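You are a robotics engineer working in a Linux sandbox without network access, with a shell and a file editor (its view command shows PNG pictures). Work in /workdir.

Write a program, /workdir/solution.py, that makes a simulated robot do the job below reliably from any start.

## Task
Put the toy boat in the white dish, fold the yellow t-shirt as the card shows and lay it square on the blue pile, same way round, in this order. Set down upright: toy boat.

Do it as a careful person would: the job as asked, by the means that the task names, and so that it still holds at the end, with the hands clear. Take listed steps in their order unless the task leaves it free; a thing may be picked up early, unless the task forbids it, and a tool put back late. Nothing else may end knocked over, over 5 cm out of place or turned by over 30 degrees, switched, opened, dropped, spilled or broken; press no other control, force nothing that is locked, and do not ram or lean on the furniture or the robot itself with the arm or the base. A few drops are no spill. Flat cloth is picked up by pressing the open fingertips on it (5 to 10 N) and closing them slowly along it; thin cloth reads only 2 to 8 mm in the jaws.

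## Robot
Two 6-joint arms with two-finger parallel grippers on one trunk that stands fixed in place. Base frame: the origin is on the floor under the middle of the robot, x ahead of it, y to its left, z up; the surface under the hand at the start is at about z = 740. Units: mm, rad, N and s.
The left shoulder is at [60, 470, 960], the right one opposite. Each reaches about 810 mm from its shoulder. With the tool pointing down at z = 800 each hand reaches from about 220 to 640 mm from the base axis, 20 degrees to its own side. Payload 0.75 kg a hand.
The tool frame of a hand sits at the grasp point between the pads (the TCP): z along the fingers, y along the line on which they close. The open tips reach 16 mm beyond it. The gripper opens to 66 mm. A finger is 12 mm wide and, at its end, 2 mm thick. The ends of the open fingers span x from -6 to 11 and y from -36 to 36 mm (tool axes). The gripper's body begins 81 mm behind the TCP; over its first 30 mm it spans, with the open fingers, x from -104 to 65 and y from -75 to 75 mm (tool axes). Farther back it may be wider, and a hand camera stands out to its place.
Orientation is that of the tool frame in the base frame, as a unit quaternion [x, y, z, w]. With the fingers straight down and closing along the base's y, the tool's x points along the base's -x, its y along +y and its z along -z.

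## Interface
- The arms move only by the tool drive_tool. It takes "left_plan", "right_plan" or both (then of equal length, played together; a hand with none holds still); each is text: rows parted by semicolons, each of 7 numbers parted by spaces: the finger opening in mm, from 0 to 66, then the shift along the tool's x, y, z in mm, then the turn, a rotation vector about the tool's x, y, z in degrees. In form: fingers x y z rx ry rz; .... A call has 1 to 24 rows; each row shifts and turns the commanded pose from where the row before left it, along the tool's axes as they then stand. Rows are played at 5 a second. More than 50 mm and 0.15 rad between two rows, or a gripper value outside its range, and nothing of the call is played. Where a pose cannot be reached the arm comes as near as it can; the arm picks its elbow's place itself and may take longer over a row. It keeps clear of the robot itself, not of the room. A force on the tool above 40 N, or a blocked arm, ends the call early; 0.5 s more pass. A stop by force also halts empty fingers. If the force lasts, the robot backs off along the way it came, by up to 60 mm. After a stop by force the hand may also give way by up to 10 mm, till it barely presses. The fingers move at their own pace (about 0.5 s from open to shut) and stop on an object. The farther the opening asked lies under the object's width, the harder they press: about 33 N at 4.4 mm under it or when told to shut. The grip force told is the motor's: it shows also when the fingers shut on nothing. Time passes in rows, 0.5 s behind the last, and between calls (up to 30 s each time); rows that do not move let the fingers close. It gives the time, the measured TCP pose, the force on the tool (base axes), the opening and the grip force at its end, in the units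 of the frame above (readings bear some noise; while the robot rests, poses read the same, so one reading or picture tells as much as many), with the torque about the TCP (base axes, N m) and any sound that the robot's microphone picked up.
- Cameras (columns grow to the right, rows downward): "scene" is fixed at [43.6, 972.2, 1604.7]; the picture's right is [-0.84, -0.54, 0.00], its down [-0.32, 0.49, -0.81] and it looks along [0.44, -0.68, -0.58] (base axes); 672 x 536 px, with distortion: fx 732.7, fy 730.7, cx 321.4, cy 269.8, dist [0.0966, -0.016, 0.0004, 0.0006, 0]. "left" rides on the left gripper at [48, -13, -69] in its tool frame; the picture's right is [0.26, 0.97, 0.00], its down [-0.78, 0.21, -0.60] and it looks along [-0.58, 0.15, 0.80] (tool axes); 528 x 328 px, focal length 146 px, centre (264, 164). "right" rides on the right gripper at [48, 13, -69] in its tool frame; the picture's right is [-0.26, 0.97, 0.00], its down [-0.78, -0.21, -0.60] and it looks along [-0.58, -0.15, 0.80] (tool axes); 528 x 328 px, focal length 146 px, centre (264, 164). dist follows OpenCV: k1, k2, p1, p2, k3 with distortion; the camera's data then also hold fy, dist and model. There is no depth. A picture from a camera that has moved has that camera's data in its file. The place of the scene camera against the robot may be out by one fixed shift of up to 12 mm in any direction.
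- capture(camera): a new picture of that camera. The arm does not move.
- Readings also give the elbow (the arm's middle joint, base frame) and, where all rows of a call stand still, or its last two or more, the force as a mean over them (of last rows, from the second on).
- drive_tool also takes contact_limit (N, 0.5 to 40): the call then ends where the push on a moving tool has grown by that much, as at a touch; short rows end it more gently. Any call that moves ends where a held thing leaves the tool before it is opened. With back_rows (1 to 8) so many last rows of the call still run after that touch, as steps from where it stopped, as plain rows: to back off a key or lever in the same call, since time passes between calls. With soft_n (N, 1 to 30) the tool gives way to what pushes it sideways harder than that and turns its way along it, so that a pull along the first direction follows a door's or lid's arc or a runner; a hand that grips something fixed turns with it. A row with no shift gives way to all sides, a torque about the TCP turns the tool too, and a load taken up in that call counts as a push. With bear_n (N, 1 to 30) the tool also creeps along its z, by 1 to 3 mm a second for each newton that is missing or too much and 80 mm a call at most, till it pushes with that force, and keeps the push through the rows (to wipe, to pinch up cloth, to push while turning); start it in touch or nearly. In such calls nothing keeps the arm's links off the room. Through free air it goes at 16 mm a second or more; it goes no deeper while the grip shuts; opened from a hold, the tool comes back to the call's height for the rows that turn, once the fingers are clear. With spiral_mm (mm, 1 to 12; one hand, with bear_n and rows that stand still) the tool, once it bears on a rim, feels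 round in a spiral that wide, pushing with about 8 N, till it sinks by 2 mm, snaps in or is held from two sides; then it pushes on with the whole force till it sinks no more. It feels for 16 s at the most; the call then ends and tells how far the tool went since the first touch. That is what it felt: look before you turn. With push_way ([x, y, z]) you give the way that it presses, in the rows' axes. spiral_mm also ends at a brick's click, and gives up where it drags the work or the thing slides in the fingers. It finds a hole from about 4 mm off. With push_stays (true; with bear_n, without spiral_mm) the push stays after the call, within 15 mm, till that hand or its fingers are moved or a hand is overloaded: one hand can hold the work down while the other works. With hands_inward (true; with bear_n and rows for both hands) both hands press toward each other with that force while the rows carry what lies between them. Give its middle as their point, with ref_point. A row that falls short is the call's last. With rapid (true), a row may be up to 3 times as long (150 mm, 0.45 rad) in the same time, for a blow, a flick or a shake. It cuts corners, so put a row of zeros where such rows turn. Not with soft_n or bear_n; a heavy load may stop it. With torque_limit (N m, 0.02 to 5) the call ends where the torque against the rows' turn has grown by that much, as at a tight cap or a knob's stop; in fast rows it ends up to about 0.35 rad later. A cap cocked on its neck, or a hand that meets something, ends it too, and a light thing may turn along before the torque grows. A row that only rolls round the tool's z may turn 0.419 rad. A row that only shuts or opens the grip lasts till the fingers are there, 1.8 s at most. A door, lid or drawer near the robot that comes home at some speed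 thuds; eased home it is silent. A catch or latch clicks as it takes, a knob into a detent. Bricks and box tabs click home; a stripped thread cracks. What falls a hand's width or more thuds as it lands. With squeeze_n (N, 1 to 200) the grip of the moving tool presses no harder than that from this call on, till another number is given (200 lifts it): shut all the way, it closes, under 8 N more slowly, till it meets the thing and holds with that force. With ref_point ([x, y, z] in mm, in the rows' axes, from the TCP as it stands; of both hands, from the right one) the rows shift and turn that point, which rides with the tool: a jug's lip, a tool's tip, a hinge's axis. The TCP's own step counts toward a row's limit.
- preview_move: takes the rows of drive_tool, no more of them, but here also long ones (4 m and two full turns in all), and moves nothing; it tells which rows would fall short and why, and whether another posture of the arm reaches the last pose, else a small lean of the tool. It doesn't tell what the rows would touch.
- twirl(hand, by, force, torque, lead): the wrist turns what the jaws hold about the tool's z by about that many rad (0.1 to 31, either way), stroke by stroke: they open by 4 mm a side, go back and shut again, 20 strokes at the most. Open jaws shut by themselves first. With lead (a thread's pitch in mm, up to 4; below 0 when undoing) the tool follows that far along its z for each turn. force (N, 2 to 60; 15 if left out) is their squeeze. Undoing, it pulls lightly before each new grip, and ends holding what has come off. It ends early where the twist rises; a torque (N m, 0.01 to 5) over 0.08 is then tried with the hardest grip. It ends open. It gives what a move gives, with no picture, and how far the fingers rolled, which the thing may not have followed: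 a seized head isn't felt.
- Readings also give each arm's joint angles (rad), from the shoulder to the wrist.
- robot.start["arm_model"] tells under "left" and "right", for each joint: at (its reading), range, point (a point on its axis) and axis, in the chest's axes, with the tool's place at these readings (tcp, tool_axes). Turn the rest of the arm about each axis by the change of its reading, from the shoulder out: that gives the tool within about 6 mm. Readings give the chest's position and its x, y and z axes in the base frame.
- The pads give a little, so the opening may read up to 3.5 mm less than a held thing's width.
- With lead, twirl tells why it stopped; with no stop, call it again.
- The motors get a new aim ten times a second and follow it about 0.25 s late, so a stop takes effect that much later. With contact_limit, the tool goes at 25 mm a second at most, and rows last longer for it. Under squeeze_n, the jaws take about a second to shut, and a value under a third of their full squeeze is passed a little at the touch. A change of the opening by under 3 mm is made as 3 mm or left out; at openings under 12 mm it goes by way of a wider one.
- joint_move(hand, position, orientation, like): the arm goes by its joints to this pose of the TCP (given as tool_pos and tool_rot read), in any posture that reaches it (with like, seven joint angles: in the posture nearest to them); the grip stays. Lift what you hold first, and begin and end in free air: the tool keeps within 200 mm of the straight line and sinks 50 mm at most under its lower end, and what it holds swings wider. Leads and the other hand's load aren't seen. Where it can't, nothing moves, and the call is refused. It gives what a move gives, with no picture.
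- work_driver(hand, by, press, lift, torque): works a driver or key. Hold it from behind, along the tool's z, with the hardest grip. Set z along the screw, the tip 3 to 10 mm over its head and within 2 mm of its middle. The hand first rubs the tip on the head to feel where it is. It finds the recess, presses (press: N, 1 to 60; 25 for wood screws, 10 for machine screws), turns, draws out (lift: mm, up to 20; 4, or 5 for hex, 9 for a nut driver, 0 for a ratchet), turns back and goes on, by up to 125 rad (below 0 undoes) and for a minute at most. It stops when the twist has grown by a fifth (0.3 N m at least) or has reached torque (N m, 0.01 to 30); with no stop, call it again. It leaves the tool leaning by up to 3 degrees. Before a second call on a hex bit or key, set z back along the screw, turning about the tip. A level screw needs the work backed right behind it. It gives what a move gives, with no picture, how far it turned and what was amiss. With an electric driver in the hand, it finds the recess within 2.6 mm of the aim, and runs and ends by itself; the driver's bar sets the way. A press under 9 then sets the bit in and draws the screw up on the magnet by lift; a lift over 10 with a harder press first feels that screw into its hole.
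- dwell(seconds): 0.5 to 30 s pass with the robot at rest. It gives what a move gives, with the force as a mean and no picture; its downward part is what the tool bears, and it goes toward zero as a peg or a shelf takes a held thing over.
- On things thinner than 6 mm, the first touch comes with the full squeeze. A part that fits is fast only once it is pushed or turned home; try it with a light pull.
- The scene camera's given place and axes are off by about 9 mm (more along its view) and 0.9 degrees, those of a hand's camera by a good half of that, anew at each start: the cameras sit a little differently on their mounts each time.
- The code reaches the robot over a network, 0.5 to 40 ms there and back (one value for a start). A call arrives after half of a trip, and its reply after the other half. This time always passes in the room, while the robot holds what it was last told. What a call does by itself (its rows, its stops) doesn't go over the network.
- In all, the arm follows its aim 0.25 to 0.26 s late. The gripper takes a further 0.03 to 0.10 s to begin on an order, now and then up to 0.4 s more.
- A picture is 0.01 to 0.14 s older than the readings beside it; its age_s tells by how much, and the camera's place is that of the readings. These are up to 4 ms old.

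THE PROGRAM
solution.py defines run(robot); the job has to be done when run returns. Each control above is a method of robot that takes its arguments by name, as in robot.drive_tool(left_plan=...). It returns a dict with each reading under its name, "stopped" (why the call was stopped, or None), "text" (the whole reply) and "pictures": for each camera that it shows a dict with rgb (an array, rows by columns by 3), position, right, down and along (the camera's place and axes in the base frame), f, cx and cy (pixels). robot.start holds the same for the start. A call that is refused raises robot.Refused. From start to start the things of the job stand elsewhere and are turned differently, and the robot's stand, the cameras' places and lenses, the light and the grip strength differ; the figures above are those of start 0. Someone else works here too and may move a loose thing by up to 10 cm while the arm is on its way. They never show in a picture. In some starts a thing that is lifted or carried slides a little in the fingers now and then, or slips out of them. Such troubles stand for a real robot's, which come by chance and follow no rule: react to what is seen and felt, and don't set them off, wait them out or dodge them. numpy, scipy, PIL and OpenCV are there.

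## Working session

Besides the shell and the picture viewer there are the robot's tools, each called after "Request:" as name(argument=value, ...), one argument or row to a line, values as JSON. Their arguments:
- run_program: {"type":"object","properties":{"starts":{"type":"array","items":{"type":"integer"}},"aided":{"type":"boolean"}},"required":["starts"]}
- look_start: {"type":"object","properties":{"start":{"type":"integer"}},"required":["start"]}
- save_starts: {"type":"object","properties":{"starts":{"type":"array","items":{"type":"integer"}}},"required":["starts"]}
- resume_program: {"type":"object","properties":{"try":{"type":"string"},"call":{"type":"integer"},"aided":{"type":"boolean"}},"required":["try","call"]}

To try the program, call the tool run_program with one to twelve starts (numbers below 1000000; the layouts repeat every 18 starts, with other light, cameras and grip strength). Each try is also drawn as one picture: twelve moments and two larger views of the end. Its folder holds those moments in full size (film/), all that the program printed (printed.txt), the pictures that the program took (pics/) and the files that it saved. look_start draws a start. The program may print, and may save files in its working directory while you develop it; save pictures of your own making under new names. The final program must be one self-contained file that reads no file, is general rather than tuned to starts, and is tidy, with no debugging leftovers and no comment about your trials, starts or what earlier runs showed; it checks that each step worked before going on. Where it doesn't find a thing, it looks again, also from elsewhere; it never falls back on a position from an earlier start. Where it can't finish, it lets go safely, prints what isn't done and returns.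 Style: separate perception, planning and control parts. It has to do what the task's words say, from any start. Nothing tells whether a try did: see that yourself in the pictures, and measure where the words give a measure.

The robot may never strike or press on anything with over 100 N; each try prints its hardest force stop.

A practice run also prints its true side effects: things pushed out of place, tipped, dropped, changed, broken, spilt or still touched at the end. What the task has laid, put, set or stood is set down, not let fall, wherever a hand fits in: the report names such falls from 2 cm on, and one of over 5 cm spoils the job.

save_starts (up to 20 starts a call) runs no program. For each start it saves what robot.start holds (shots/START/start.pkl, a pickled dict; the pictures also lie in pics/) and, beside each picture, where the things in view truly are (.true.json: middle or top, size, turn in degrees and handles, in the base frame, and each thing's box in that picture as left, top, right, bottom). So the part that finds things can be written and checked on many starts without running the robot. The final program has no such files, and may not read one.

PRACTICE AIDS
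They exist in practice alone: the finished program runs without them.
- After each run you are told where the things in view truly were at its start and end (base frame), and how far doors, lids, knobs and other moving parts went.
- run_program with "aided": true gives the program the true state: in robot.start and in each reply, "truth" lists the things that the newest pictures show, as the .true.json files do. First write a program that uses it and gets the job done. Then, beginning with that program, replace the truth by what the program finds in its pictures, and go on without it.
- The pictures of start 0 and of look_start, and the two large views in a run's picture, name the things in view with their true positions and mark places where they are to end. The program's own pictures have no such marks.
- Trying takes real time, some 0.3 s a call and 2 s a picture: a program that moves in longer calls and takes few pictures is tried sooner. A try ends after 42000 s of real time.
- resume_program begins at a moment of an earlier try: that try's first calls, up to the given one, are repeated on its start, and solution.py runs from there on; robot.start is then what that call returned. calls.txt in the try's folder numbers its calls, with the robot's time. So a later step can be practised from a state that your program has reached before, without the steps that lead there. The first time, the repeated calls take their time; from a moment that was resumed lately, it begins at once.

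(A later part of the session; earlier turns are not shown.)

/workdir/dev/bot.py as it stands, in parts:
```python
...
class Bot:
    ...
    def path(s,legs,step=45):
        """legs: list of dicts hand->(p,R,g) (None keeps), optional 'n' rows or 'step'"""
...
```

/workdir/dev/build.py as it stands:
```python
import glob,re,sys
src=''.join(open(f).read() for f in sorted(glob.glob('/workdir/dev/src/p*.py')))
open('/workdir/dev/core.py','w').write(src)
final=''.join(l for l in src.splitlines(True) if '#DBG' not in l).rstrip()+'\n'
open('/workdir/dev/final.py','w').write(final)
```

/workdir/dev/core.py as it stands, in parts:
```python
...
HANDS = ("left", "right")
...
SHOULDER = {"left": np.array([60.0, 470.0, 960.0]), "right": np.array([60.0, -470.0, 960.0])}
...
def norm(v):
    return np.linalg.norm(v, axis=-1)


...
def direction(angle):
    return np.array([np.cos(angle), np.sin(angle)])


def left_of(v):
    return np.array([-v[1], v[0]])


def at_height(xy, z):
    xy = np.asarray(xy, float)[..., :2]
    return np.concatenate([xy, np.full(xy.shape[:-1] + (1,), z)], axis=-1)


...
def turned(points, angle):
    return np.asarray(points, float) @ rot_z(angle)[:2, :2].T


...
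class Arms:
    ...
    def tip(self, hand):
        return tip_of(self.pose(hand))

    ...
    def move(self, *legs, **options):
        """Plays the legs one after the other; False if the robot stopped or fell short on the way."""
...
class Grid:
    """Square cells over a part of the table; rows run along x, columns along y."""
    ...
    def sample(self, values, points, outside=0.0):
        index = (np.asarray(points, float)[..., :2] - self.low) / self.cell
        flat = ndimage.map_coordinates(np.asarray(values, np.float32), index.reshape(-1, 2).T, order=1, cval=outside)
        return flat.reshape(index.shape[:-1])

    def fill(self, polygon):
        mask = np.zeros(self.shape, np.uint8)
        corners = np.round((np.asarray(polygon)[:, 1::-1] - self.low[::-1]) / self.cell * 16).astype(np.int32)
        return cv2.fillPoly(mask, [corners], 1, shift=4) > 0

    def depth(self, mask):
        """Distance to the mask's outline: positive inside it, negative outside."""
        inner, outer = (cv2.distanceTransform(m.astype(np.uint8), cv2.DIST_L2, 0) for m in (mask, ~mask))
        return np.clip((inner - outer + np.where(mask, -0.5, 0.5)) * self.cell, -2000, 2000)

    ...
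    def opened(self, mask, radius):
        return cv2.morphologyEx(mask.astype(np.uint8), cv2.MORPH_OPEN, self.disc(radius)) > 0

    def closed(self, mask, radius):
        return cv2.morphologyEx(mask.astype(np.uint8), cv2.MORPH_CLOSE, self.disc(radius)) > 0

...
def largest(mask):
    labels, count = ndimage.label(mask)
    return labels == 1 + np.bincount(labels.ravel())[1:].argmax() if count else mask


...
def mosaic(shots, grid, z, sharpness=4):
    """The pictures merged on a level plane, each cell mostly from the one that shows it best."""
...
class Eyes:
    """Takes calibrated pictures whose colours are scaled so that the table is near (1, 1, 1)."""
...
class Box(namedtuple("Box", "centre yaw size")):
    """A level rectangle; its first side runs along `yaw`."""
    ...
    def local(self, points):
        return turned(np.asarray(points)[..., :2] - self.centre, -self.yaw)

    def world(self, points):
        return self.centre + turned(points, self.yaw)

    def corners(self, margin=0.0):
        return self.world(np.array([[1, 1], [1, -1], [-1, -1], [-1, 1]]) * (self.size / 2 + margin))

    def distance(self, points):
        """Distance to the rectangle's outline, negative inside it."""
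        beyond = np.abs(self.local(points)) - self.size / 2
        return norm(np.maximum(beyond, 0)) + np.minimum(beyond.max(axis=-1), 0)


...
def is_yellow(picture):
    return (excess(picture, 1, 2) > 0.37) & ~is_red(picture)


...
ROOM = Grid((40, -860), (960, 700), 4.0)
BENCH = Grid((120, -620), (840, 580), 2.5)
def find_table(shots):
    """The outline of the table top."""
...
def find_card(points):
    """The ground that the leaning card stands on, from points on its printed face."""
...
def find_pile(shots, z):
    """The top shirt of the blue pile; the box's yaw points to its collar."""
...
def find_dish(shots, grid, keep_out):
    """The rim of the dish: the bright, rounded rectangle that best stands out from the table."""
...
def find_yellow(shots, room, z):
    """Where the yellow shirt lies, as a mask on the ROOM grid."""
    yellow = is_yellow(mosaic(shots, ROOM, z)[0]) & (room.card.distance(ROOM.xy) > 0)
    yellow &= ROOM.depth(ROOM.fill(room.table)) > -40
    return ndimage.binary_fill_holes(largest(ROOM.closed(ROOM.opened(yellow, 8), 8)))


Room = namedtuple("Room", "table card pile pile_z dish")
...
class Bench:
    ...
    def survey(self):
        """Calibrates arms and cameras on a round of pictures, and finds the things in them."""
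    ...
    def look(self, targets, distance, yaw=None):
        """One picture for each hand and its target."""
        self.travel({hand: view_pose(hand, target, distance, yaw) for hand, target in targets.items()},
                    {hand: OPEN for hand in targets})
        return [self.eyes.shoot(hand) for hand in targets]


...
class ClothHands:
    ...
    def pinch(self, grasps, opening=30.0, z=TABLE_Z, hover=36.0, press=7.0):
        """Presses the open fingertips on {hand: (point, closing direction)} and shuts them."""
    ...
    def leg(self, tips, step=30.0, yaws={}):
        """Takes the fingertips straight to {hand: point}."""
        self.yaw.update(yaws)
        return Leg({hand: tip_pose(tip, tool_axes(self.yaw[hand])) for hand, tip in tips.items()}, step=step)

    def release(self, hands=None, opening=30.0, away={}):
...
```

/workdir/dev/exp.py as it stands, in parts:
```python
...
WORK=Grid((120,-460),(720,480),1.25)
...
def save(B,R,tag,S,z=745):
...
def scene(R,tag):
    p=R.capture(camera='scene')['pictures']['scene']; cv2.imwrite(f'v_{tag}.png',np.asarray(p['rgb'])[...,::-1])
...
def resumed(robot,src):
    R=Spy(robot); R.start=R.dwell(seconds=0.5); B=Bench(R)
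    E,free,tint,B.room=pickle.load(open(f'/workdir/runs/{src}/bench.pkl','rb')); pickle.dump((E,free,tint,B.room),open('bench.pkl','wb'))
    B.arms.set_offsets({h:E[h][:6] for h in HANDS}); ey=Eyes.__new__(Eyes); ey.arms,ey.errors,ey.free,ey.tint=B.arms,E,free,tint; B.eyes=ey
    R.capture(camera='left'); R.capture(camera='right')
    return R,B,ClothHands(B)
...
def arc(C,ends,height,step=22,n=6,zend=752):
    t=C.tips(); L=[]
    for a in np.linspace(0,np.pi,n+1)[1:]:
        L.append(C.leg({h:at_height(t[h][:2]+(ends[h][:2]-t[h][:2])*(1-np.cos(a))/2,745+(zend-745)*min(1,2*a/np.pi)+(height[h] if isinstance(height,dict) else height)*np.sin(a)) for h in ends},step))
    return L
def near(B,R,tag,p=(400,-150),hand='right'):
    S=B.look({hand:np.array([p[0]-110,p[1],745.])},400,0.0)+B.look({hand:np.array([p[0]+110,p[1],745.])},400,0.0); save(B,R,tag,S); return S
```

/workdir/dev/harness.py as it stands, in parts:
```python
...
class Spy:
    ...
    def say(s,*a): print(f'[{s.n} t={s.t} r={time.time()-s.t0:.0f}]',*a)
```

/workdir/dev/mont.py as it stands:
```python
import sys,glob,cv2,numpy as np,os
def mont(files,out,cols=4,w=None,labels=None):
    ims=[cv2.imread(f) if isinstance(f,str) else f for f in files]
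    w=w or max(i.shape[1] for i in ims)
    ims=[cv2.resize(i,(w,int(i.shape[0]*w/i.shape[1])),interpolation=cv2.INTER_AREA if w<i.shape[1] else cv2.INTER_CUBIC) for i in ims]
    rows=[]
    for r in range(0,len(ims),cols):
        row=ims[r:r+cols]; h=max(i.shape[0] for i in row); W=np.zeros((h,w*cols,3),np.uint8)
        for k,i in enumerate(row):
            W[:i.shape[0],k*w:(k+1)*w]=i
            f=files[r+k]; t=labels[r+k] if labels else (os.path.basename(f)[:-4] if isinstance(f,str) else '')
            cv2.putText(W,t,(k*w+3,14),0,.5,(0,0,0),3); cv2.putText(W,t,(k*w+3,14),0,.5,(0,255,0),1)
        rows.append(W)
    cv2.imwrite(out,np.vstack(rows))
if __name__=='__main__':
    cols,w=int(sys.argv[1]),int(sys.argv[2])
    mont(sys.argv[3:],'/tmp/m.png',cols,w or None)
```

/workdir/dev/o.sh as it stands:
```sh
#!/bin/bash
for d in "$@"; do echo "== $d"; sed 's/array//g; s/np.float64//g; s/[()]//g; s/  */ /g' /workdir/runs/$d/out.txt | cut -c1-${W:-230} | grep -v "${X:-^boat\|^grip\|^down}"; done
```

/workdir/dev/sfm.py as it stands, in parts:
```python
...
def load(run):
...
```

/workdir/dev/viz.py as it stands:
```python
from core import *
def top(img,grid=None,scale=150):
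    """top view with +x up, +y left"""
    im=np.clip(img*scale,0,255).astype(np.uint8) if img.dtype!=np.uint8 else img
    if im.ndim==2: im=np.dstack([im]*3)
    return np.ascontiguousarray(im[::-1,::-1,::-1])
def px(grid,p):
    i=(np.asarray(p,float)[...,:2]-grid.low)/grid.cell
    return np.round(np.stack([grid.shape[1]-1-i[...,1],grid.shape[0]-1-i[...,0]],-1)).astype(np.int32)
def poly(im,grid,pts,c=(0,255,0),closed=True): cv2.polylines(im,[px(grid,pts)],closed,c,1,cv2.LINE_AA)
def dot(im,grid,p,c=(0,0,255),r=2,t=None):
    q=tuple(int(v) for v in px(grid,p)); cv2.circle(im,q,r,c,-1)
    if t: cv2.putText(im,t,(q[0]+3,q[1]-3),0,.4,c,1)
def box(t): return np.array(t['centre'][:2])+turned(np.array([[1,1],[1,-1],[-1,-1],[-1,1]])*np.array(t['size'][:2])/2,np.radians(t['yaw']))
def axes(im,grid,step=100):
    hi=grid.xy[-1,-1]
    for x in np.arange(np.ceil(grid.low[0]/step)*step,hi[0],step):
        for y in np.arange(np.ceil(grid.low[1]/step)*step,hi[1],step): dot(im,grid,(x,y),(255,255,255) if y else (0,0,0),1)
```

View /workdir/runs/010_start6/m_lay.png

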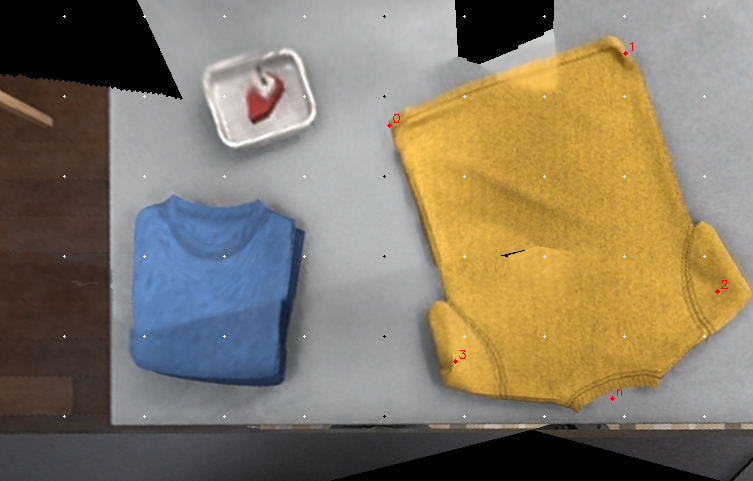

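```bash
cd /workdir; python3 -c "
import json
for t in json.load(open('shots/0/pics/000_scene.true.json'))['things']: print(t)
" 2>&1 | cut -c1-900; tail -1 runs/010_start6/out.txt; tail -1 runs/009_start6/out.txt; cat runs/010_start6/printed.txt | tail
```

```text
{'name': 'toy boat', 'centre': [544.0, -12.0, 757.0], 'size': [60.0, 28.0, 35.0], 'yaw': -153.0, 'tilt': 0, 'foot_top_z': [740.0, 775.0], 'box': [368, 286, 400, 307]}
{'name': 'white dish', 'top': [562.0, 216.0, 745.0], 'size': [108.0, 84.0], 'yaw': -91.0}
{'name': 'yellow t-shirt', 'centre': [347.0, -12.0, 768.0], 'corners': [[448.0, -88.0, 747.0], [377.0, 84.0, 778.0], [279.0, 87.0, 753.0], [304.0, -115.0, 751.0]], 'top_z': 813.0, 'own_corners': [[291.0, 22.0, 742.0], [296.0, -70.0, 742.0], [319.0, -104.0, 741.0], [326.0, 79.0, 741.0]], 'lies_open': 0.21, 'neck': [439.0, -57.0, 742.0], 'box': [433, 291, 537, 383]}
{'name': 'folded blue t-shirt', 'centre': [356.0, 272.0, 771.0], 'size': [189.0, 229.0, 21.0], 'yaw': -77.0, 'tilt': 0, 'foot_top_z': [761.0, 782.0], 'box': [324, 372, 485, 488]}
{'name': 'folded blue t-shirt', 'centre': [358.0, 270.0, 750.0], 'size': [189.0, 229.0, 21.0], 'yaw': -80.0, 'tilt': 0, 'foot_top_z': [738.0, 762.0], 'box': [331, 413, 489, 497]}
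{'name': 'white dish', 'centre': [562.0, 216.0, 751.0], 'size': [120.0, 95.0, 22.0], 'yaw': -91.0, 'tilt': 0, 'foot_top_z': [740.0, 762.0], 'box': [272, 333, 349, 395]}
[26 t=173.6 r=207] lay {'centre': [408.0, -224.0, 745.0], 'top_z': 768.0, 'own_corners': [[564.0, -6.0, 742.0], [654.0, -301.0, 742.0], [356.0, -416.0, 741.0], [269.0, -89.0, 741.0]], 'lies_open': 0.92, 'neck': [222.0, -285.0, 742.0]}
[57 t=219.3 r=631] d {'centre': [396.0, -133.0, 749.0], 'top_z': 785.0, 'own_corners': [[559.0, 11.0, 751.0], [613.0, -124.0, 749.0], [311.0, -109.0, 755.0], [276.0, -164.0, 770.0]], 'lies_open': 0.52, 'neck': [205.0, -145.0, 742.0]}
```

```bash
cd /workdir; cat >> dev/exp.py <<'E'
def ymask(S,grid=WORK,z=748):
    m,q=mosaic(S,grid,z); return ndimage.binary_fill_holes(largest(grid.closed(grid.opened(is_yellow(m)&(q>0),3),4)))
def one(B,R,tag,p,d=330,hand='right',z=748):
    S=B.look({hand:at_height(p,745.)},d,0.0); save(B,R,tag,S,z); return S
V=lambda *a: np.array(a,float)
E
cat > solution.py <<'E'
import sys; sys.path.insert(0,'/workdir/dev')
from exp import *
def run(robot):
    R,B,C=resumed(robot,'006_start6'); A=B.arms; h='right'
    F=Box(V(225,-292),np.radians(19),V(1,1)); W=lambda u,v: F.world(V(u,v)); across=F.yaw+np.pi/2
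    try:
        for s in (-1,1):
            C.pinch({h:(W(405,s*146),across)})
            A.move(*arc(C,{h:W(405,s*34)},42,zend=750))
            C.release(opening=24,away={h:at_height(left_of(direction(F.yaw))*-s*10,0)})
            S=one(B,R,f'a{s}',W(110,s*120))
            p=F.local(WORK.xy[ymask(S)]); p=p[p[:,0]<190]; k=s*p[:,1]-0.3*p[:,0]; tip=p[k>k.max()-18].mean(axis=0); R.say('tip',tip)
            C.pinch({h:(F.world(tip),across)})
            A.move(*arc(C,{h:W(tip[0]-10,s*182-tip[1])},90,zend=754))
            C.release(opening=24,away={h:at_height(left_of(direction(F.yaw))*-s*10,0)})
            near(B,R,f'b{s}',W(215,0))
        R.say('sides done')
        C.pinch({h:(W(405,0),across)},opening=28)
        A.move(C.leg({h:at_height(W(380,0),775)},20),C.leg({h:at_height(W(240,0),915)},25),C.leg({h:at_height(W(190,0),915)},25))
        scene(R,'mid')
        A.move(C.leg({h:at_height(W(60,0),785)},25),C.leg({h:at_height(W(40,0),762)},15))
        C.release(opening=24,away={h:at_height(direction(F.yaw)*-10,0)})
        near(B,R,'c',W(150,0)); scene(R,'c')
    except Exception: traceback.print_exc(file=sys.stdout)
E
python3 dev/build.py
```

```text
(no output)
```

Request:
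resume_program(
  try="010_start6",
  call=132,
  aided=true,
)

```text
start 6: the program ran to its end; ended at 274 s after 75 calls; force stops 0; side effects: none; picture: runs/011_start6/film.png
truly, at the start (base frame, mm): toy boat middle [507.0, -210.0, 757.0], turned 146.0 degrees; white dish top [580.0, 152.0, 745.0], turned -73.0 degrees; yellow t-shirt middle [397.0, -60.0, 768.0], its own corners (two of the hem, then the upper outer ends) [[341.0, -26.0, 742.0], [346.0, -118.0, 742.0], [369.0, -152.0, 741.0], [376.0, 31.0, 741.0]], the middle of its top edge [489.0, -105.0, 742.0], 20% lying open; folded blue t-shirt middle [350.0, 206.0, 771.0], turned -94.0 degrees; folded blue t-shirt middle [348.0, 194.0, 750.0], turned -96.0 degrees
truly, at the end (base frame, mm): toy boat middle [582.0, 150.0, 762.0], turned 150.0 degrees; white dish top [580.0, 152.0, 745.0], turned -73.0 degrees; yellow t-shirt middle [349.0, -237.0, 758.0], its own corners (two of the hem, then the upper outer ends) [[408.0, -253.0, 761.0], [270.0, -273.0, 783.0], [299.0, -278.0, 757.0], [310.0, -228.0, 758.0]], the middle of its top edge [229.0, -269.0, 742.0], 25% lying open; folded blue t-shirt middle [350.0, 206.0, 771.0], turned -94.0 degrees; folded blue t-shirt middle [348.0, 194.0, 750.0], turned -96.0 degrees; white dish middle [580.0, 152.0, 751.0], turned -73.0 degrees
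```

```bash
cd /workdir; dev/o.sh 011_start6 | cut -c1-260; cd runs/011_start6; python3 - <<'E'
import cv2,sys
sys.path.insert(0,'/workdir/dev')
from mont import mont
fs=['m_a-1.png','m_b-1.png','m_a1.png','m_b1.png','m_c.png']
ims=[cv2.imread(f)[:,330:] for f in fs]+[cv2.imread('v_mid.png')[100:480,300:672]]
mont(ims,'/tmp/m.png',3,500,fs+['mid'])
E
```

```text
== 011_start6
 hover 179.7 'right', [-1.4, 0.6, 11.4], [-17.8, -4.3, 2.9]
 pressed 182.0 'right', [2.5, 1.4, 1.9], [-15.1, -4. , 9. ] 02, 0.0001, 1.0]]
 shut 182.9 'right', 2.6, [4.1, 2.9, 2.4]
[17 t=192.4 r=117] a-1 {'centre': [420.0, -219.0, 746.0], 'top_z': 773.0, 'own_corners': [[587.0, -12.0, 742.0], [629.0, -196.0, 761.0], [375.0, -400.0, 741.0], [279.0, -88.0, 741.0]], 'lies_open': 0.82, 'neck': [235.0, -290.0, 74
[17 t=192.4 r=118] tip [ 99.4 -181.1]
 hover 195.4 'right', [-0.5, 1.5, 13.9], [2.1, 0.5, 3.3]
 pressed 197.7 'right', [-0.7, 1.1, 0.9], [-0.4, 1.1, 8.6] 01, 0.0001, 1.0]]
 shut 203.2 'right', 3.4, [-0.3, 1.6, 0.9]
[32 t=216.7 r=290] b-1 {'centre': [413.0, -201.0, 747.0], 'top_z': 773.0, 'own_corners': [[587.0, -12.0, 742.0], [611.0, -169.0, 757.0], [310.0, -298.0, 758.0], [279.0, -88.0, 741.0]], 'lies_open': 0.71, 'neck': [237.0, -292.0, 74
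 hover 221.0 'right', [-2.5, -0.8, 7.7], [-10.7, -11.3, 3.6]
 pressed 223.2 'right', [2.1, 3.9, 6. ], [-10.2, -10.5, 9.9] 0.0, 1.0]]
 shut 224.1 'right', 2.2, [4. , 3.5, 6.3]
[44 t=232.4 r=388] a1 {'centre': [425.0, -196.0, 748.0], 'top_z': 772.0, 'own_corners': [[616.0, -110.0, 762.0], [612.0, -149.0, 750.0], [321.0, -287.0, 759.0], [310.0, -89.0, 741.0]], 'lies_open': 0.6, 'neck': [246.0, -280.0, 742
[44 t=232.4 r=388] tip [131.1 182.3]
 hover 236.0 'right', [ 0.2, -1.5, 11.3], [-3.6, -6.9, 2.2]
 pressed 238.3 'right', [1.8, 1.5, 2.4], [-3.4, -7.7, 10.5] 0.0, 1.0]]
 shut 239.2 'right', 3.6, [2.3, 2.5, 2.3]
[58 t=254.4 r=595] b1 {'centre': [431.0, -212.0, 749.0], 'top_z': 784.0, 'own_corners': [[616.0, -124.0, 750.0], [612.0, -149.0, 750.0], [317.0, -273.0, 760.0], [327.0, -222.0, 763.0]], 'lies_open': 0.49, 'neck': [243.0, -264.0, 7
[58 t=254.4 r=595] sides done
 hover 258.2 'right', [-1.8, -2.5, 4.5], [14.3, 7.1, 0. ]
 pressed 260.4 'right', [2.7, 0.1, 4.6], [-7.2, -6.2, 11.1] 0.0, 1.0]]
 shut 261.7 'right', 4.0, [ 5.3, -1.9, 4.4]
[74 t=274.1 r=762] c {'centre': [349.0, -237.0, 758.0], 'top_z': 809.0, 'own_corners': [[408.0, -253.0, 761.0], [270.0, -273.0, 783.0], [299.0, -278.0, 757.0], [310.0, -228.0, 758.0]], 'lies_open': 0.25, 'neck': [229.0, -269.0, 74
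```

View /tmp/m.png

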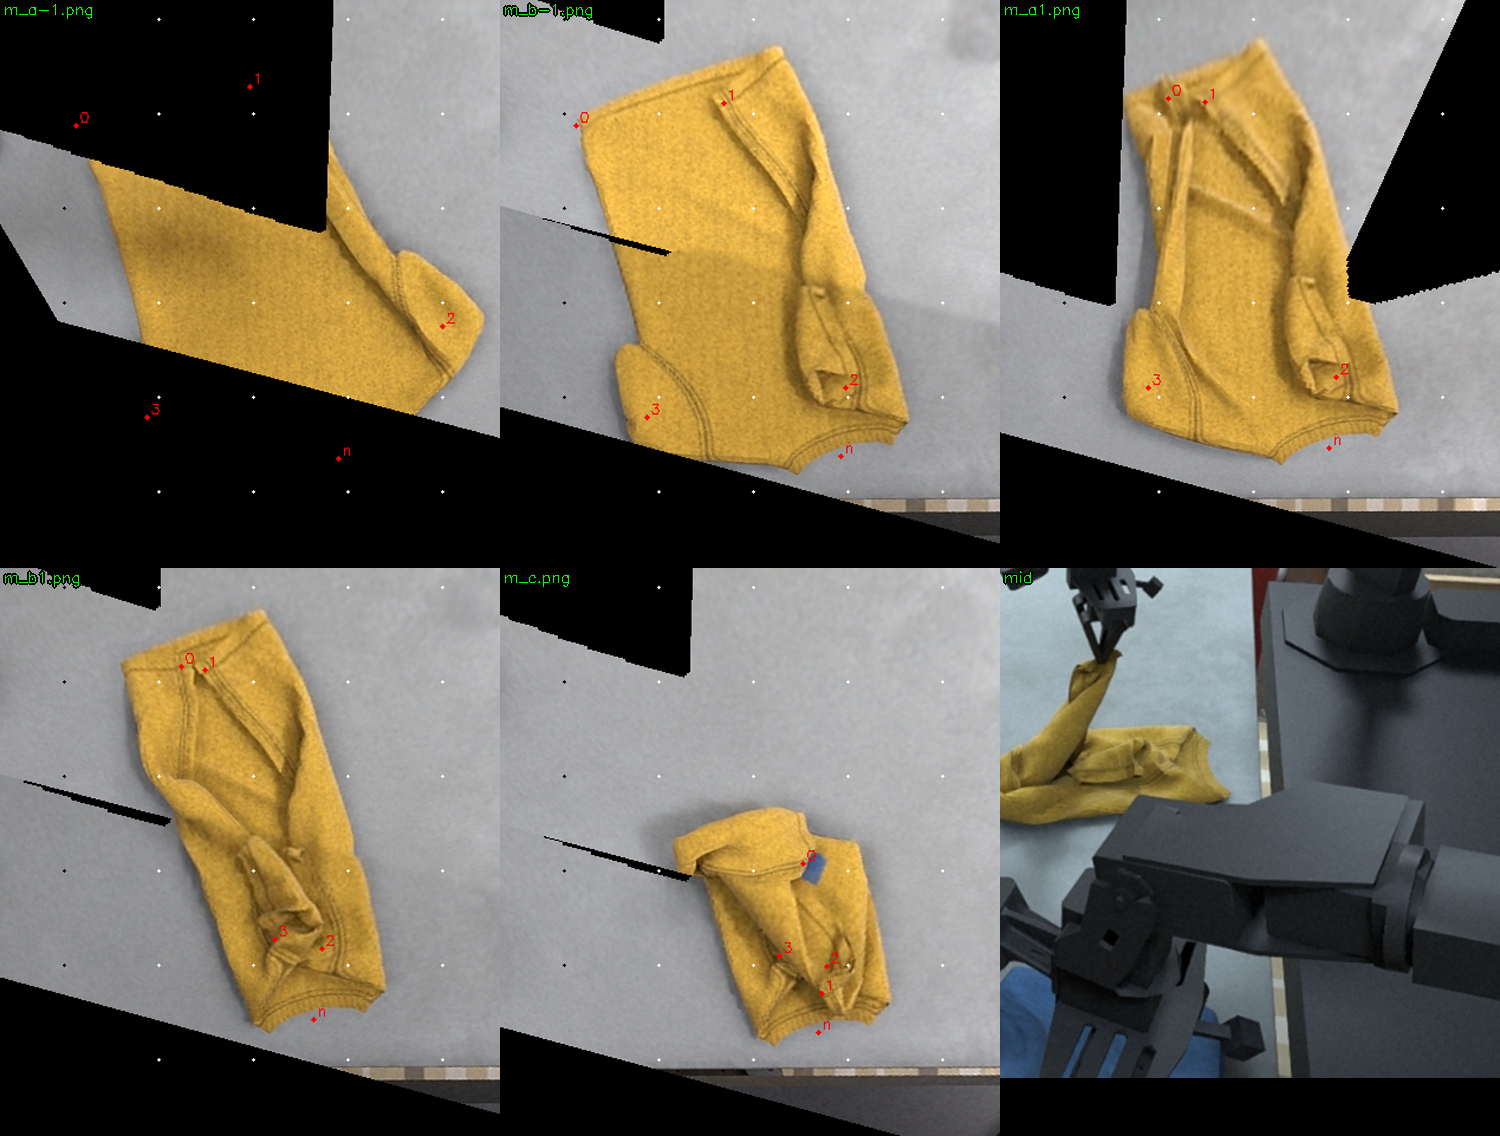

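```bash
cd /workdir; cat runs/008_start6/solution.py; dev/o.sh 008_start6 | cut -c1-250; python3 - <<'E'
import cv2,sys,json,glob
sys.path.insert(0,'/workdir/dev')
from mont import mont
fs=['runs/008_start6/m_%s.png'%k for k in 'abc']
mont([cv2.imread(f)[:,250:] for f in fs],'/tmp/m.png',3,500,fs)
for s in range(18):
    T={}
    for f in glob.glob(f'shots/{s}/pics/000_*.true.json'):
        for t in json.load(open(f))['things']:
            if 'centre' in t and not(t['name'].startswith('folded') and t['centre'][2]<760): T[t['name']]=t
    p=T.get('folded blue t-shirt',{});d=T.get('white dish',{});y=T.get('yellow t-shirt',{})
    print(s,'pile',p.get('centre'),p.get('yaw'),p.get('size'),'dish',d.get('centre'),d.get('yaw'),'heap',y.get('centre'),y.get('neck'))
E
```

```text
import sys; sys.path.insert(0,'/workdir/dev')
from exp import *
def run(robot):
    R,B,C=resumed(robot,'006_start6'); A=B.arms; Y=np.pi/2; V=lambda *a: np.array(a,float)
    try:
        C.pinch({'right':(V(322,-355),Y)}); A.move(*arc(C,{'right':V(322,-93)},90,zend=756),Leg()); C.release(away={'right':V(0,12,0)})
        near(B,R,'a')
        C.pinch({'right':(V(612,-268),Y)}); A.move(*arc(C,{'right':V(610,-150)},45,zend=752),Leg()); C.release(away={'right':V(0,12,0)})
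        near(B,R,'b')
        C.pinch({'left':(V(305,68),Y),'right':(V(578,20),Y)}); A.move(*arc(C,{'left':V(308,-160),'right':V(580,-88)},{'left':85,'right':42},zend=756),Leg()); C.release(away={h:V(0,-12,0) for h in HANDS})
        overview(B,R,'c',-120)
    except Exception: traceback.print_exc(file=sys.stdout)
== 008_start6
 pressed 'right', [1.8, 0.7, 0.7], [-4.2, -0.7, 27.5]
 shut 'right', 3.0, [3.4, 5.4, 1.1]
[17 t=160.9 r=149] a {'centre': [394.0, -107.0, 746.0], 'top_z': 775.0, 'own_corners': [[605.0, 30.0, 749.0], [619.0, -215.0, 746.0], [316.0, -101.0, 754.0], [289.0, 71.0, 741.0]], 'lies_open': 0.74, 'neck': [201.0, -147.0, 743.0]
 pressed 'right', [4.1, 1.4, 6.8], [-11.2, -4.7, 2.7]
 shut 'right', 0.0, [4.2, 0.8, 5.7]
[29 t=176.6 r=182] b {'centre': [394.0, -107.0, 746.0], 'top_z': 775.0, 'own_corners': [[605.0, 30.0, 749.0], [619.0, -215.0, 746.0], [316.0, -101.0, 754.0], [289.0, 71.0, 741.0]], 'lies_open': 0.74, 'neck': [201.0, -147.0, 743.0]
 pressed 'left', [ 1.2, -3.2, 1.3], [-3.8, 8. , 9.4] 'right', [4.2, 2.3, 8.5], [-8.5, -9.4, 11.2]
 shut 'left', 2.8, [ 1.3, -5.4, 1.4] 'right', 3.4, [5.7, 2.2, 9. ]
[43 t=193.9 r=381] c {'centre': [399.0, -132.0, 749.0], 'top_z': 784.0, 'own_corners': [[607.0, -77.0, 759.0], [627.0, -191.0, 746.0], [324.0, -99.0, 749.0], [303.0, -165.0, 759.0]], 'lies_open': 0.49, 'neck': [205.0, -144.0, 743.
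0 pile [356.0, 272.0, 771.0] -77.0 [189.0, 229.0, 21.0] dish [562.0, 216.0, 751.0] -91.0 heap [347.0, -12.0, 768.0] [439.0, -57.0, 742.0]
1 pile [344.0, 288.0, 771.0] -94.0 [189.0, 229.0, 21.0] dish [571.0, 226.0, 751.0] -113.0 heap [418.0, -13.0, 768.0] [519.0, -17.0, 742.0]
2 pile [360.0, 198.0, 771.0] -80.0 [189.0, 229.0, 21.0] dish [627.0, 130.0, 751.0] -109.0 heap [367.0, -85.0, 768.0] [461.0, -126.0, 742.0]
3 pile [320.0, 261.0, 771.0] -92.0 [189.0, 229.0, 21.0] dish [529.0, 100.0, 751.0] -86.0 heap [341.0, -30.0, 768.0] [441.0, -49.0, 742.0]
4 pile [547.0, 131.0, 771.0] -133.0 [189.0, 229.0, 21.0] dish [644.0, -90.0, 751.0] -106.0 heap [288.0, -103.0, 768.0] [329.0, -196.0, 742.0]
5 pile [342.0, 315.0, 771.0] -92.0 [189.0, 229.0, 21.0] dish [651.0, 177.0, 751.0] -124.0 heap [362.0, -39.0, 768.0] [459.0, -70.0, 742.0]
6 pile [350.0, 206.0, 771.0] -94.0 [189.0, 229.0, 21.0] dish None None heap [397.0, -60.0, 768.0] [489.0, -105.0, 742.0]
7 pile [396.0, 371.0, 771.0] -107.0 [189.0, 229.0, 21.0] dish [664.0, 261.0, 751.0] -88.0 heap [339.0, 81.0, 768.0] [426.0, 29.0, 742.0]
8 pile [395.0, 403.0, 771.0] -99.0 [189.0, 229.0, 21.0] dish [600.0, 291.0, 751.0] -94.0 heap [389.0, 104.0, 768.0] [490.0, 102.0, 742.0]
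9 pile [354.0, 308.0, 771.0] -90.0 [189.0, 229.0, 21.0] dish [596.0, 211.0, 751.0] -121.0 heap [426.0, 55.0, 768.0] [527.0, 43.0, 742.0]
10 pile [360.0, 293.0, 771.0] -85.0 [189.0, 229.0, 21.0] dish [568.0, 261.0, 751.0] -85.0 heap [402.0, 19.0, 768.0] [501.0, -4.0, 742.0]
11 pile [347.0, 306.0, 771.0] -90.0 [189.0, 229.0, 21.0] dish [570.0, 132.0, 751.0] -58.0 heap [413.0, 27.0, 768.0] [513.0, 45.0, 742.0]
12 pile [313.0, 236.0, 771.0] -85.0 [189.0, 229.0, 21.0] dish [579.0, 171.0, 751.0] -88.0 heap [318.0, -35.0, 768.0] [411.0, -76.0, 742.0]
13 pile [347.0, 278.0, 771.0] -97.0 [189.0, 229.0, 21.0] dish [626.0, 190.0, 751.0] -91.0 heap [359.0, 9.0, 768.0] [460.0, 25.0, 742.0]
14 pile [392.0, 160.0, 771.0] -91.0 [189.0, 229.0, 21.0] dish None None heap [378.0, -110.0, 768.0] [474.0, -142.0, 742.0]
15 pile [357.0, 343.0, 771.0] -103.0 [189.0, 229.0, 21.0] dish [612.0, 208.0, 751.0] -81.0 heap [364.0, 86.0, 768.0] [451.0, 34.0, 742.0]
16 pile [345.0, 276.0, 771.0] -83.0 [189.0, 229.0, 21.0] dish [562.0, 176.0, 751.0] -74.0 heap [422.0, 36.0, 768.0] [509.0, -17.0, 742.0]
17 pile [352.0, 302.0, 771.0] -82.0 [189.0, 229.0, 21.0] dish None None heap [440.0, 32.0, 768.0] [541.0, 45.0, 742.0]
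```

View /tmp/m.png

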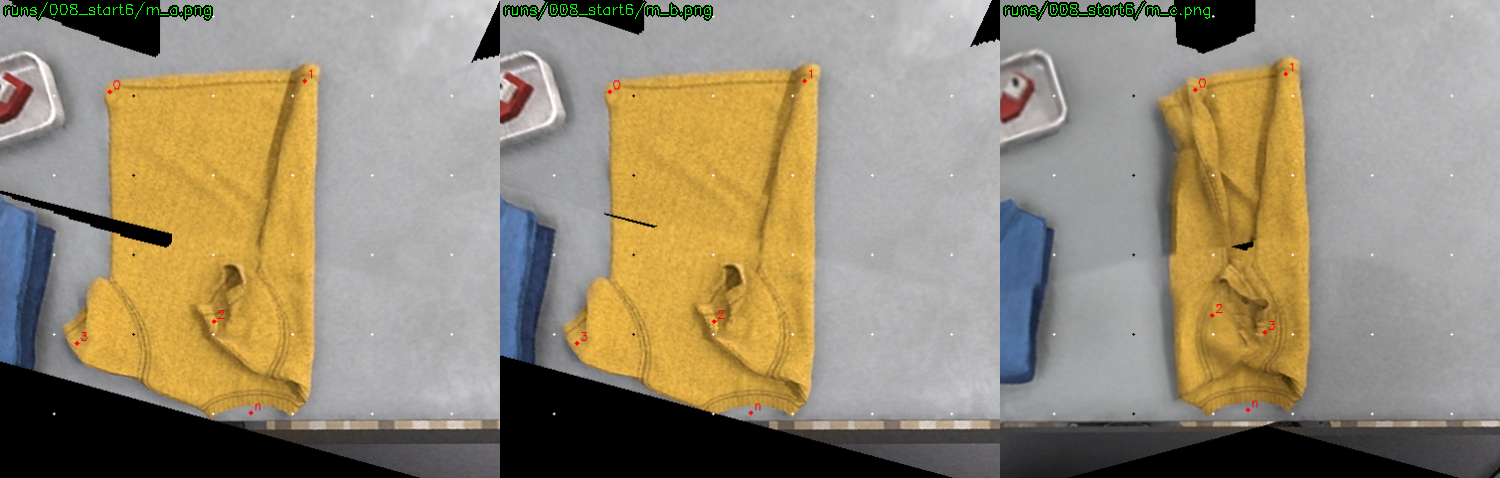

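```bash
cd /workdir/dev; cat > rooms.py <<'E'
from harness import *
from core import *
import glob
out={}
for s in range(18):
    f=sorted(glob.glob(f'/workdir/runs/00[56]_start{s}/survey.pkl'))[-1]
    d=pickle.load(open(f,'rb')); shots,errors,pts=d[:3]
    Eyes(None,shots,errors)
    table,card,pile=find_table(shots),find_card(pts),find_pile(shots,775.)
    room=Room(table,card,pile,775.,find_dish(shots,BENCH,[card,pile]))
    out[s]=(room,find_yellow(shots,room,765.))
    print(s,card,room.dish.centre)
pickle.dump(out,open('rooms.pkl','wb'))
E
python3 rooms.py; cat > lay1.py <<'E'
from harness import *
from core import *
from viz import *
from mont import mont
rooms=pickle.load(open('rooms.pkl','rb'))
half=np.array([[0,52],[45,135],[110,222],[190,195],[180,158],[430,156]],float)
T=np.vstack([half,half[::-1]*[1,-1]]); dense=np.concatenate([np.linspace(a,b,5)[:-1] for a,b in zip(T,np.roll(T,-1,0))])
ims=[];G=Grid((100,-620),(860,520),3)
for s,(room,heap) in rooms.items():
    edge=ROOM.depth(ROOM.fill(room.table)); best=(-1e9,)
    K=Grid((180,-420),(380,0),8).xy.reshape(-1,2)
    for th in np.radians(np.arange(-20,61,3)):
        W=lambda p: K[:,None]+turned(np.array(p,float).reshape(-1,2),th)
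        P=W(dense); sh=lambda h,p:norm(W(p)-SHOULDER[h][:2]).max(axis=1)
        m=np.stack([room.pile.distance(P).min(1)-0,room.dish.distance(P).min(1)-12,room.card.distance(P).min(1)-10,ROOM.sample(edge,P).min(1)+30,
          ROOM.sample(edge,W([[10,-91],[10,91]])).min(1)+10,
          712-sh('left',[10,146]),722-sh('left',[[415,78],[35,78],[420,146]]),722-sh('right',[[420,-146],[415,-78],[418,36]]),
          np.maximum(722-sh('right',[418,146]),722-sh('left',[418,36]))])
        c=m.min(0); i=c.argmax()
        if c[i]>best[0]: best=(c[i],K[i],th,m[:,i])
    print(s,'%.0f'%best[0],best[1],round(np.degrees(best[2])),best[3])
    im=np.full(G.shape+(3,),255,np.uint8)
    for p,c in((room.table,(0,0,0)),(room.pile.corners(),(255,0,0)),(room.dish.corners(),(0,0,255)),(room.card.corners(),(0,150,0)),(best[1]+turned(T,best[2]),(0,150,220))): poly(im,G,p,c)
    for h in HANDS: poly(im,G,SHOULDER[h][:2]+720*direction(np.linspace(0,6.3,90)).T,(180,180,180))
    ims.append(im)
mont(ims,'/tmp/m.png',5,300,[str(s) for s in rooms])
E
python3 lay1.py
```

```text
0 Box(centre=array([886.9,  87.6]), yaw=np.float64(-0.29833216505392096), size=array([170. , 465.1])) [560.  222.5]
1 Box(centre=array([873.1, 164.3]), yaw=np.float64(-0.2074878079251101), size=array([170. , 468.6])) [571.4 227.8]
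2 Box(centre=array([816.7, -12.8]), yaw=np.float64(0.07279488096687822), size=array([170., 436.])) [631.  126.7]
3 Box(centre=array([749.3,   4.6]), yaw=np.float64(0.11580144700005318), size=array([170. , 435.8])) [525.   94.1]
4 Box(centre=array([ 726.5, -312. ]), yaw=np.float64(-0.723135550647691), size=array([170., 444.])) [647.8 -90.1]
5 Box(centre=array([884.8,  85.1]), yaw=np.float64(-0.07072829395628544), size=array([170. , 443.9])) [653.9 172.8]
6 Box(centre=array([882.6, -83.6]), yaw=np.float64(-0.0170295557557435), size=array([170. , 442.1])) [590.6 150.6]
7 Box(centre=array([868.6, 125.1]), yaw=np.float64(0.09418020625324469), size=array([170. , 473.1])) [667.4 267.9]
8 Box(centre=array([832.6, 220.9]), yaw=np.float64(-0.12503167085051767), size=array([170. , 446.2])) [606.5 293.4]
9 Box(centre=array([881.2,  30. ]), yaw=np.float64(0.11860917953159798), size=array([170. , 452.2])) [589.9 210.7]
10 Box(centre=array([864.9, 154.5]), yaw=np.float64(0.341570359262205), size=array([170. , 472.8])) [563.7 264.8]
11 Box(centre=array([853.5,  86.5]), yaw=np.float64(0.19771027219556403), size=array([170. , 458.6])) [570.3 130.6]
12 Box(centre=array([786. ,  47.7]), yaw=np.float64(-0.09147517713963425), size=array([170. , 458.1])) [578.1 168.2]
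13 Box(centre=array([878.2, 108.5]), yaw=np.float64(0.28643401681886693), size=array([170. , 448.5])) [635.  191.2]
14 Box(centre=array([852.4,  -2.7]), yaw=np.float64(0.1794708858709026), size=array([170. , 443.1])) [611.4  82.6]
15 Box(centre=array([828.3,  29.1]), yaw=np.float64(0.10291916997992949), size=array([170. , 461.8])) [617.9 208.5]
16 Box(centre=array([758.3, 142. ]), yaw=np.float64(-0.07446591309468818), size=array([170. , 473.9])) [562.6 172.3]
17 Box(centre=array([839.7, 150.3]), yaw=np.float64(0.22140700354037499), size=array([170. , 459.3])) [592.7 237.1]
0 31 [ 244. -284.] 37 [116.1  53.9  58.8  54.2  33.2  72.1  31.4  34.5  36. ]
1 31 [ 244. -284.] 37 [105.6  76.8 104.5  54.2  33.2  72.1  31.4  34.5  36. ]
2 30 [ 244. -284.] 37 [30.  41.8 50.  54.2 33.2 72.1 31.4 34.5 36. ]
3 11 [ 188. -316.] 34 [117.5  10.8  46.   31.1  13.2  50.4  11.1 103.2  79.2]
4 5 [ 204. -316.] 31 [10.9  5.1 15.6 12.5  9.7 51.7  8.2 93.  68.6]
5 31 [ 244. -284.] 37 [127.   87.3  94.9  54.2  33.2  72.1  31.4  34.5  36. ]
6 27 [ 252. -284.] 37 [41.3 32.3 97.2 54.2 29.2 70.7 29.4 27.5 30.2]
7 27 [ 252. -284.] 37 [159.2 148.2 111.   58.2  33.2  70.7  29.4  27.5  30.2]
8 29 [ 244. -284.] 37 [198.4 137.  120.2  50.2  29.2  72.1  31.4  34.5  36. ]
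9 32 [ 236. -260.] 34 [110.9  57.  126.2  57.8  33.4 100.   56.4  31.6  36.5]
10 32 [ 236. -260.] 34 [107.6  78.6 181.1  57.8  33.4 100.   56.4  31.6  36.5]
11 27 [ 244. -284.] 43 [ 90.6  29.4 127.5  33.   29.3  65.1  31.   27.2  79.9]
12 35 [ 212. -284.] 28 [133.1  39.2  39.7  68.   39.   84.8  34.6  69.6  39.3]
13 27 [ 252. -284.] 37 [ 95.6  80.1 159.2  54.2  33.2  70.7  29.4  27.5  30.2]
14 9 [ 260. -300.] 34 [33.5  9.2 84.5 33.8 11.8 56.3 11.6 31.2 20.9]
15 53 [ 212. -268.] 37 [118.6 100.7  99.8  62.2  53.2  92.4  54.   52.6  70.1]
16 27 [ 228. -292.] 31 [144.5  27.5  42.9  57.   29.7  72.2  26.7  60.4  34.8]
17 29 [ 244. -284.] 37 [128.5  94.6 128.3  50.2  29.2  72.1  31.4  34.5  36. ]
```

View /tmp/m.png

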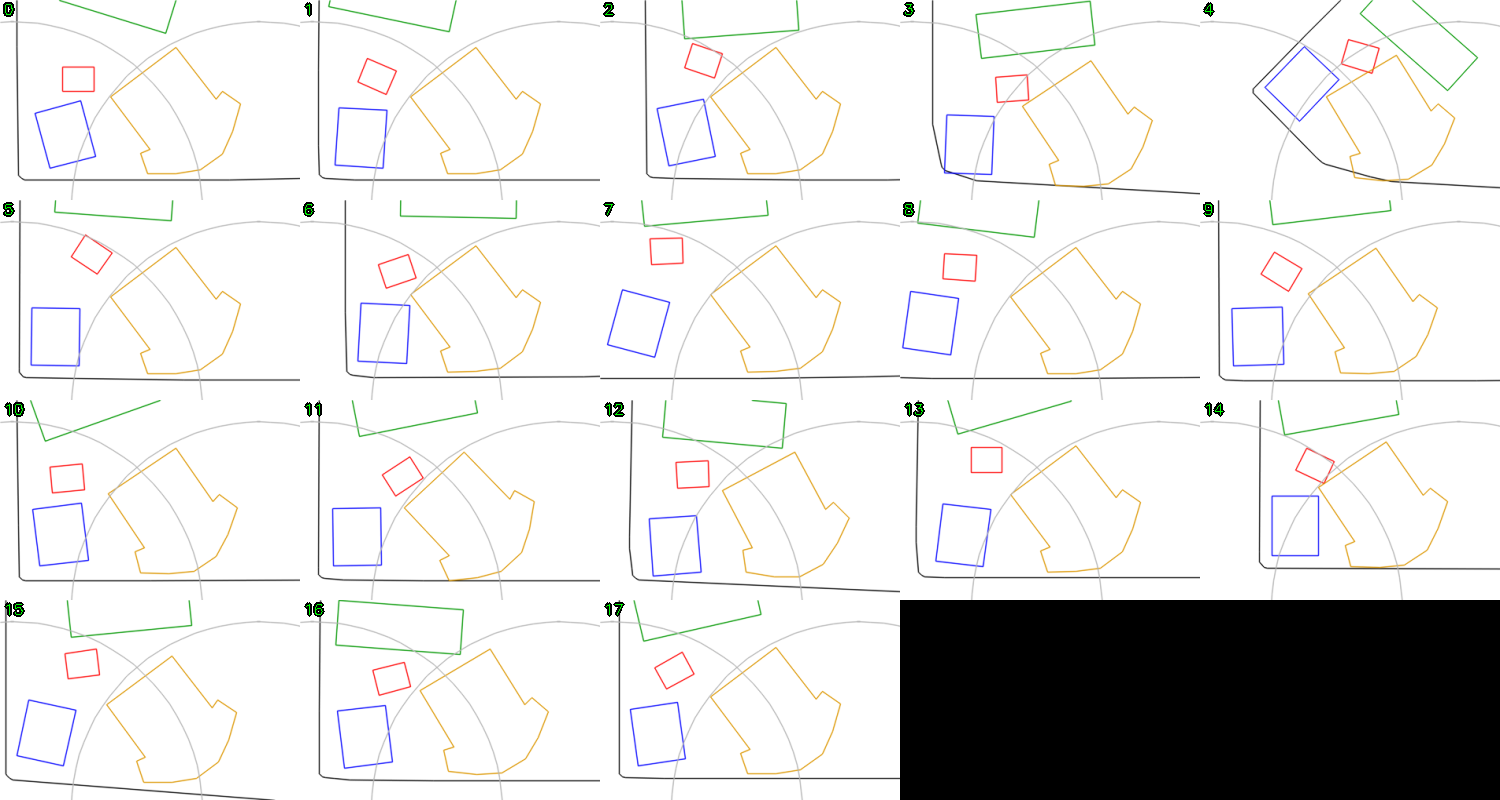

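```bash
cd /workdir/dev; cat > t4.py <<'E'
from exp import *
from mont import mont
ims=[]
for f,F in(('007_start6/s_lay',Box(V(196,-143),np.radians(3),V(1,1))),('010_start6/s_lay',Box(V(225,-292),np.radians(19),V(1,1)))):
    S,t,room=pickle.load(open(f'/workdir/runs/{f}.pkl','rb'))
    for s in S: s.colour=s.colour.astype(np.float32); s.free=s.free.astype(np.float32)
    G=Grid((-30,-260),(470,260),0.7); L=Grid((-30,-260),(470,260),0.7); G.xy=F.world(G.xy)
    m,q=mosaic(S,G,745); im=top(m,scale=170); axes(im,L,50); ims.append(im)
mont(ims,'/tmp/m.png',2,743,['007','010'])
E
python3 t4.py
```

```text
(no output)
```

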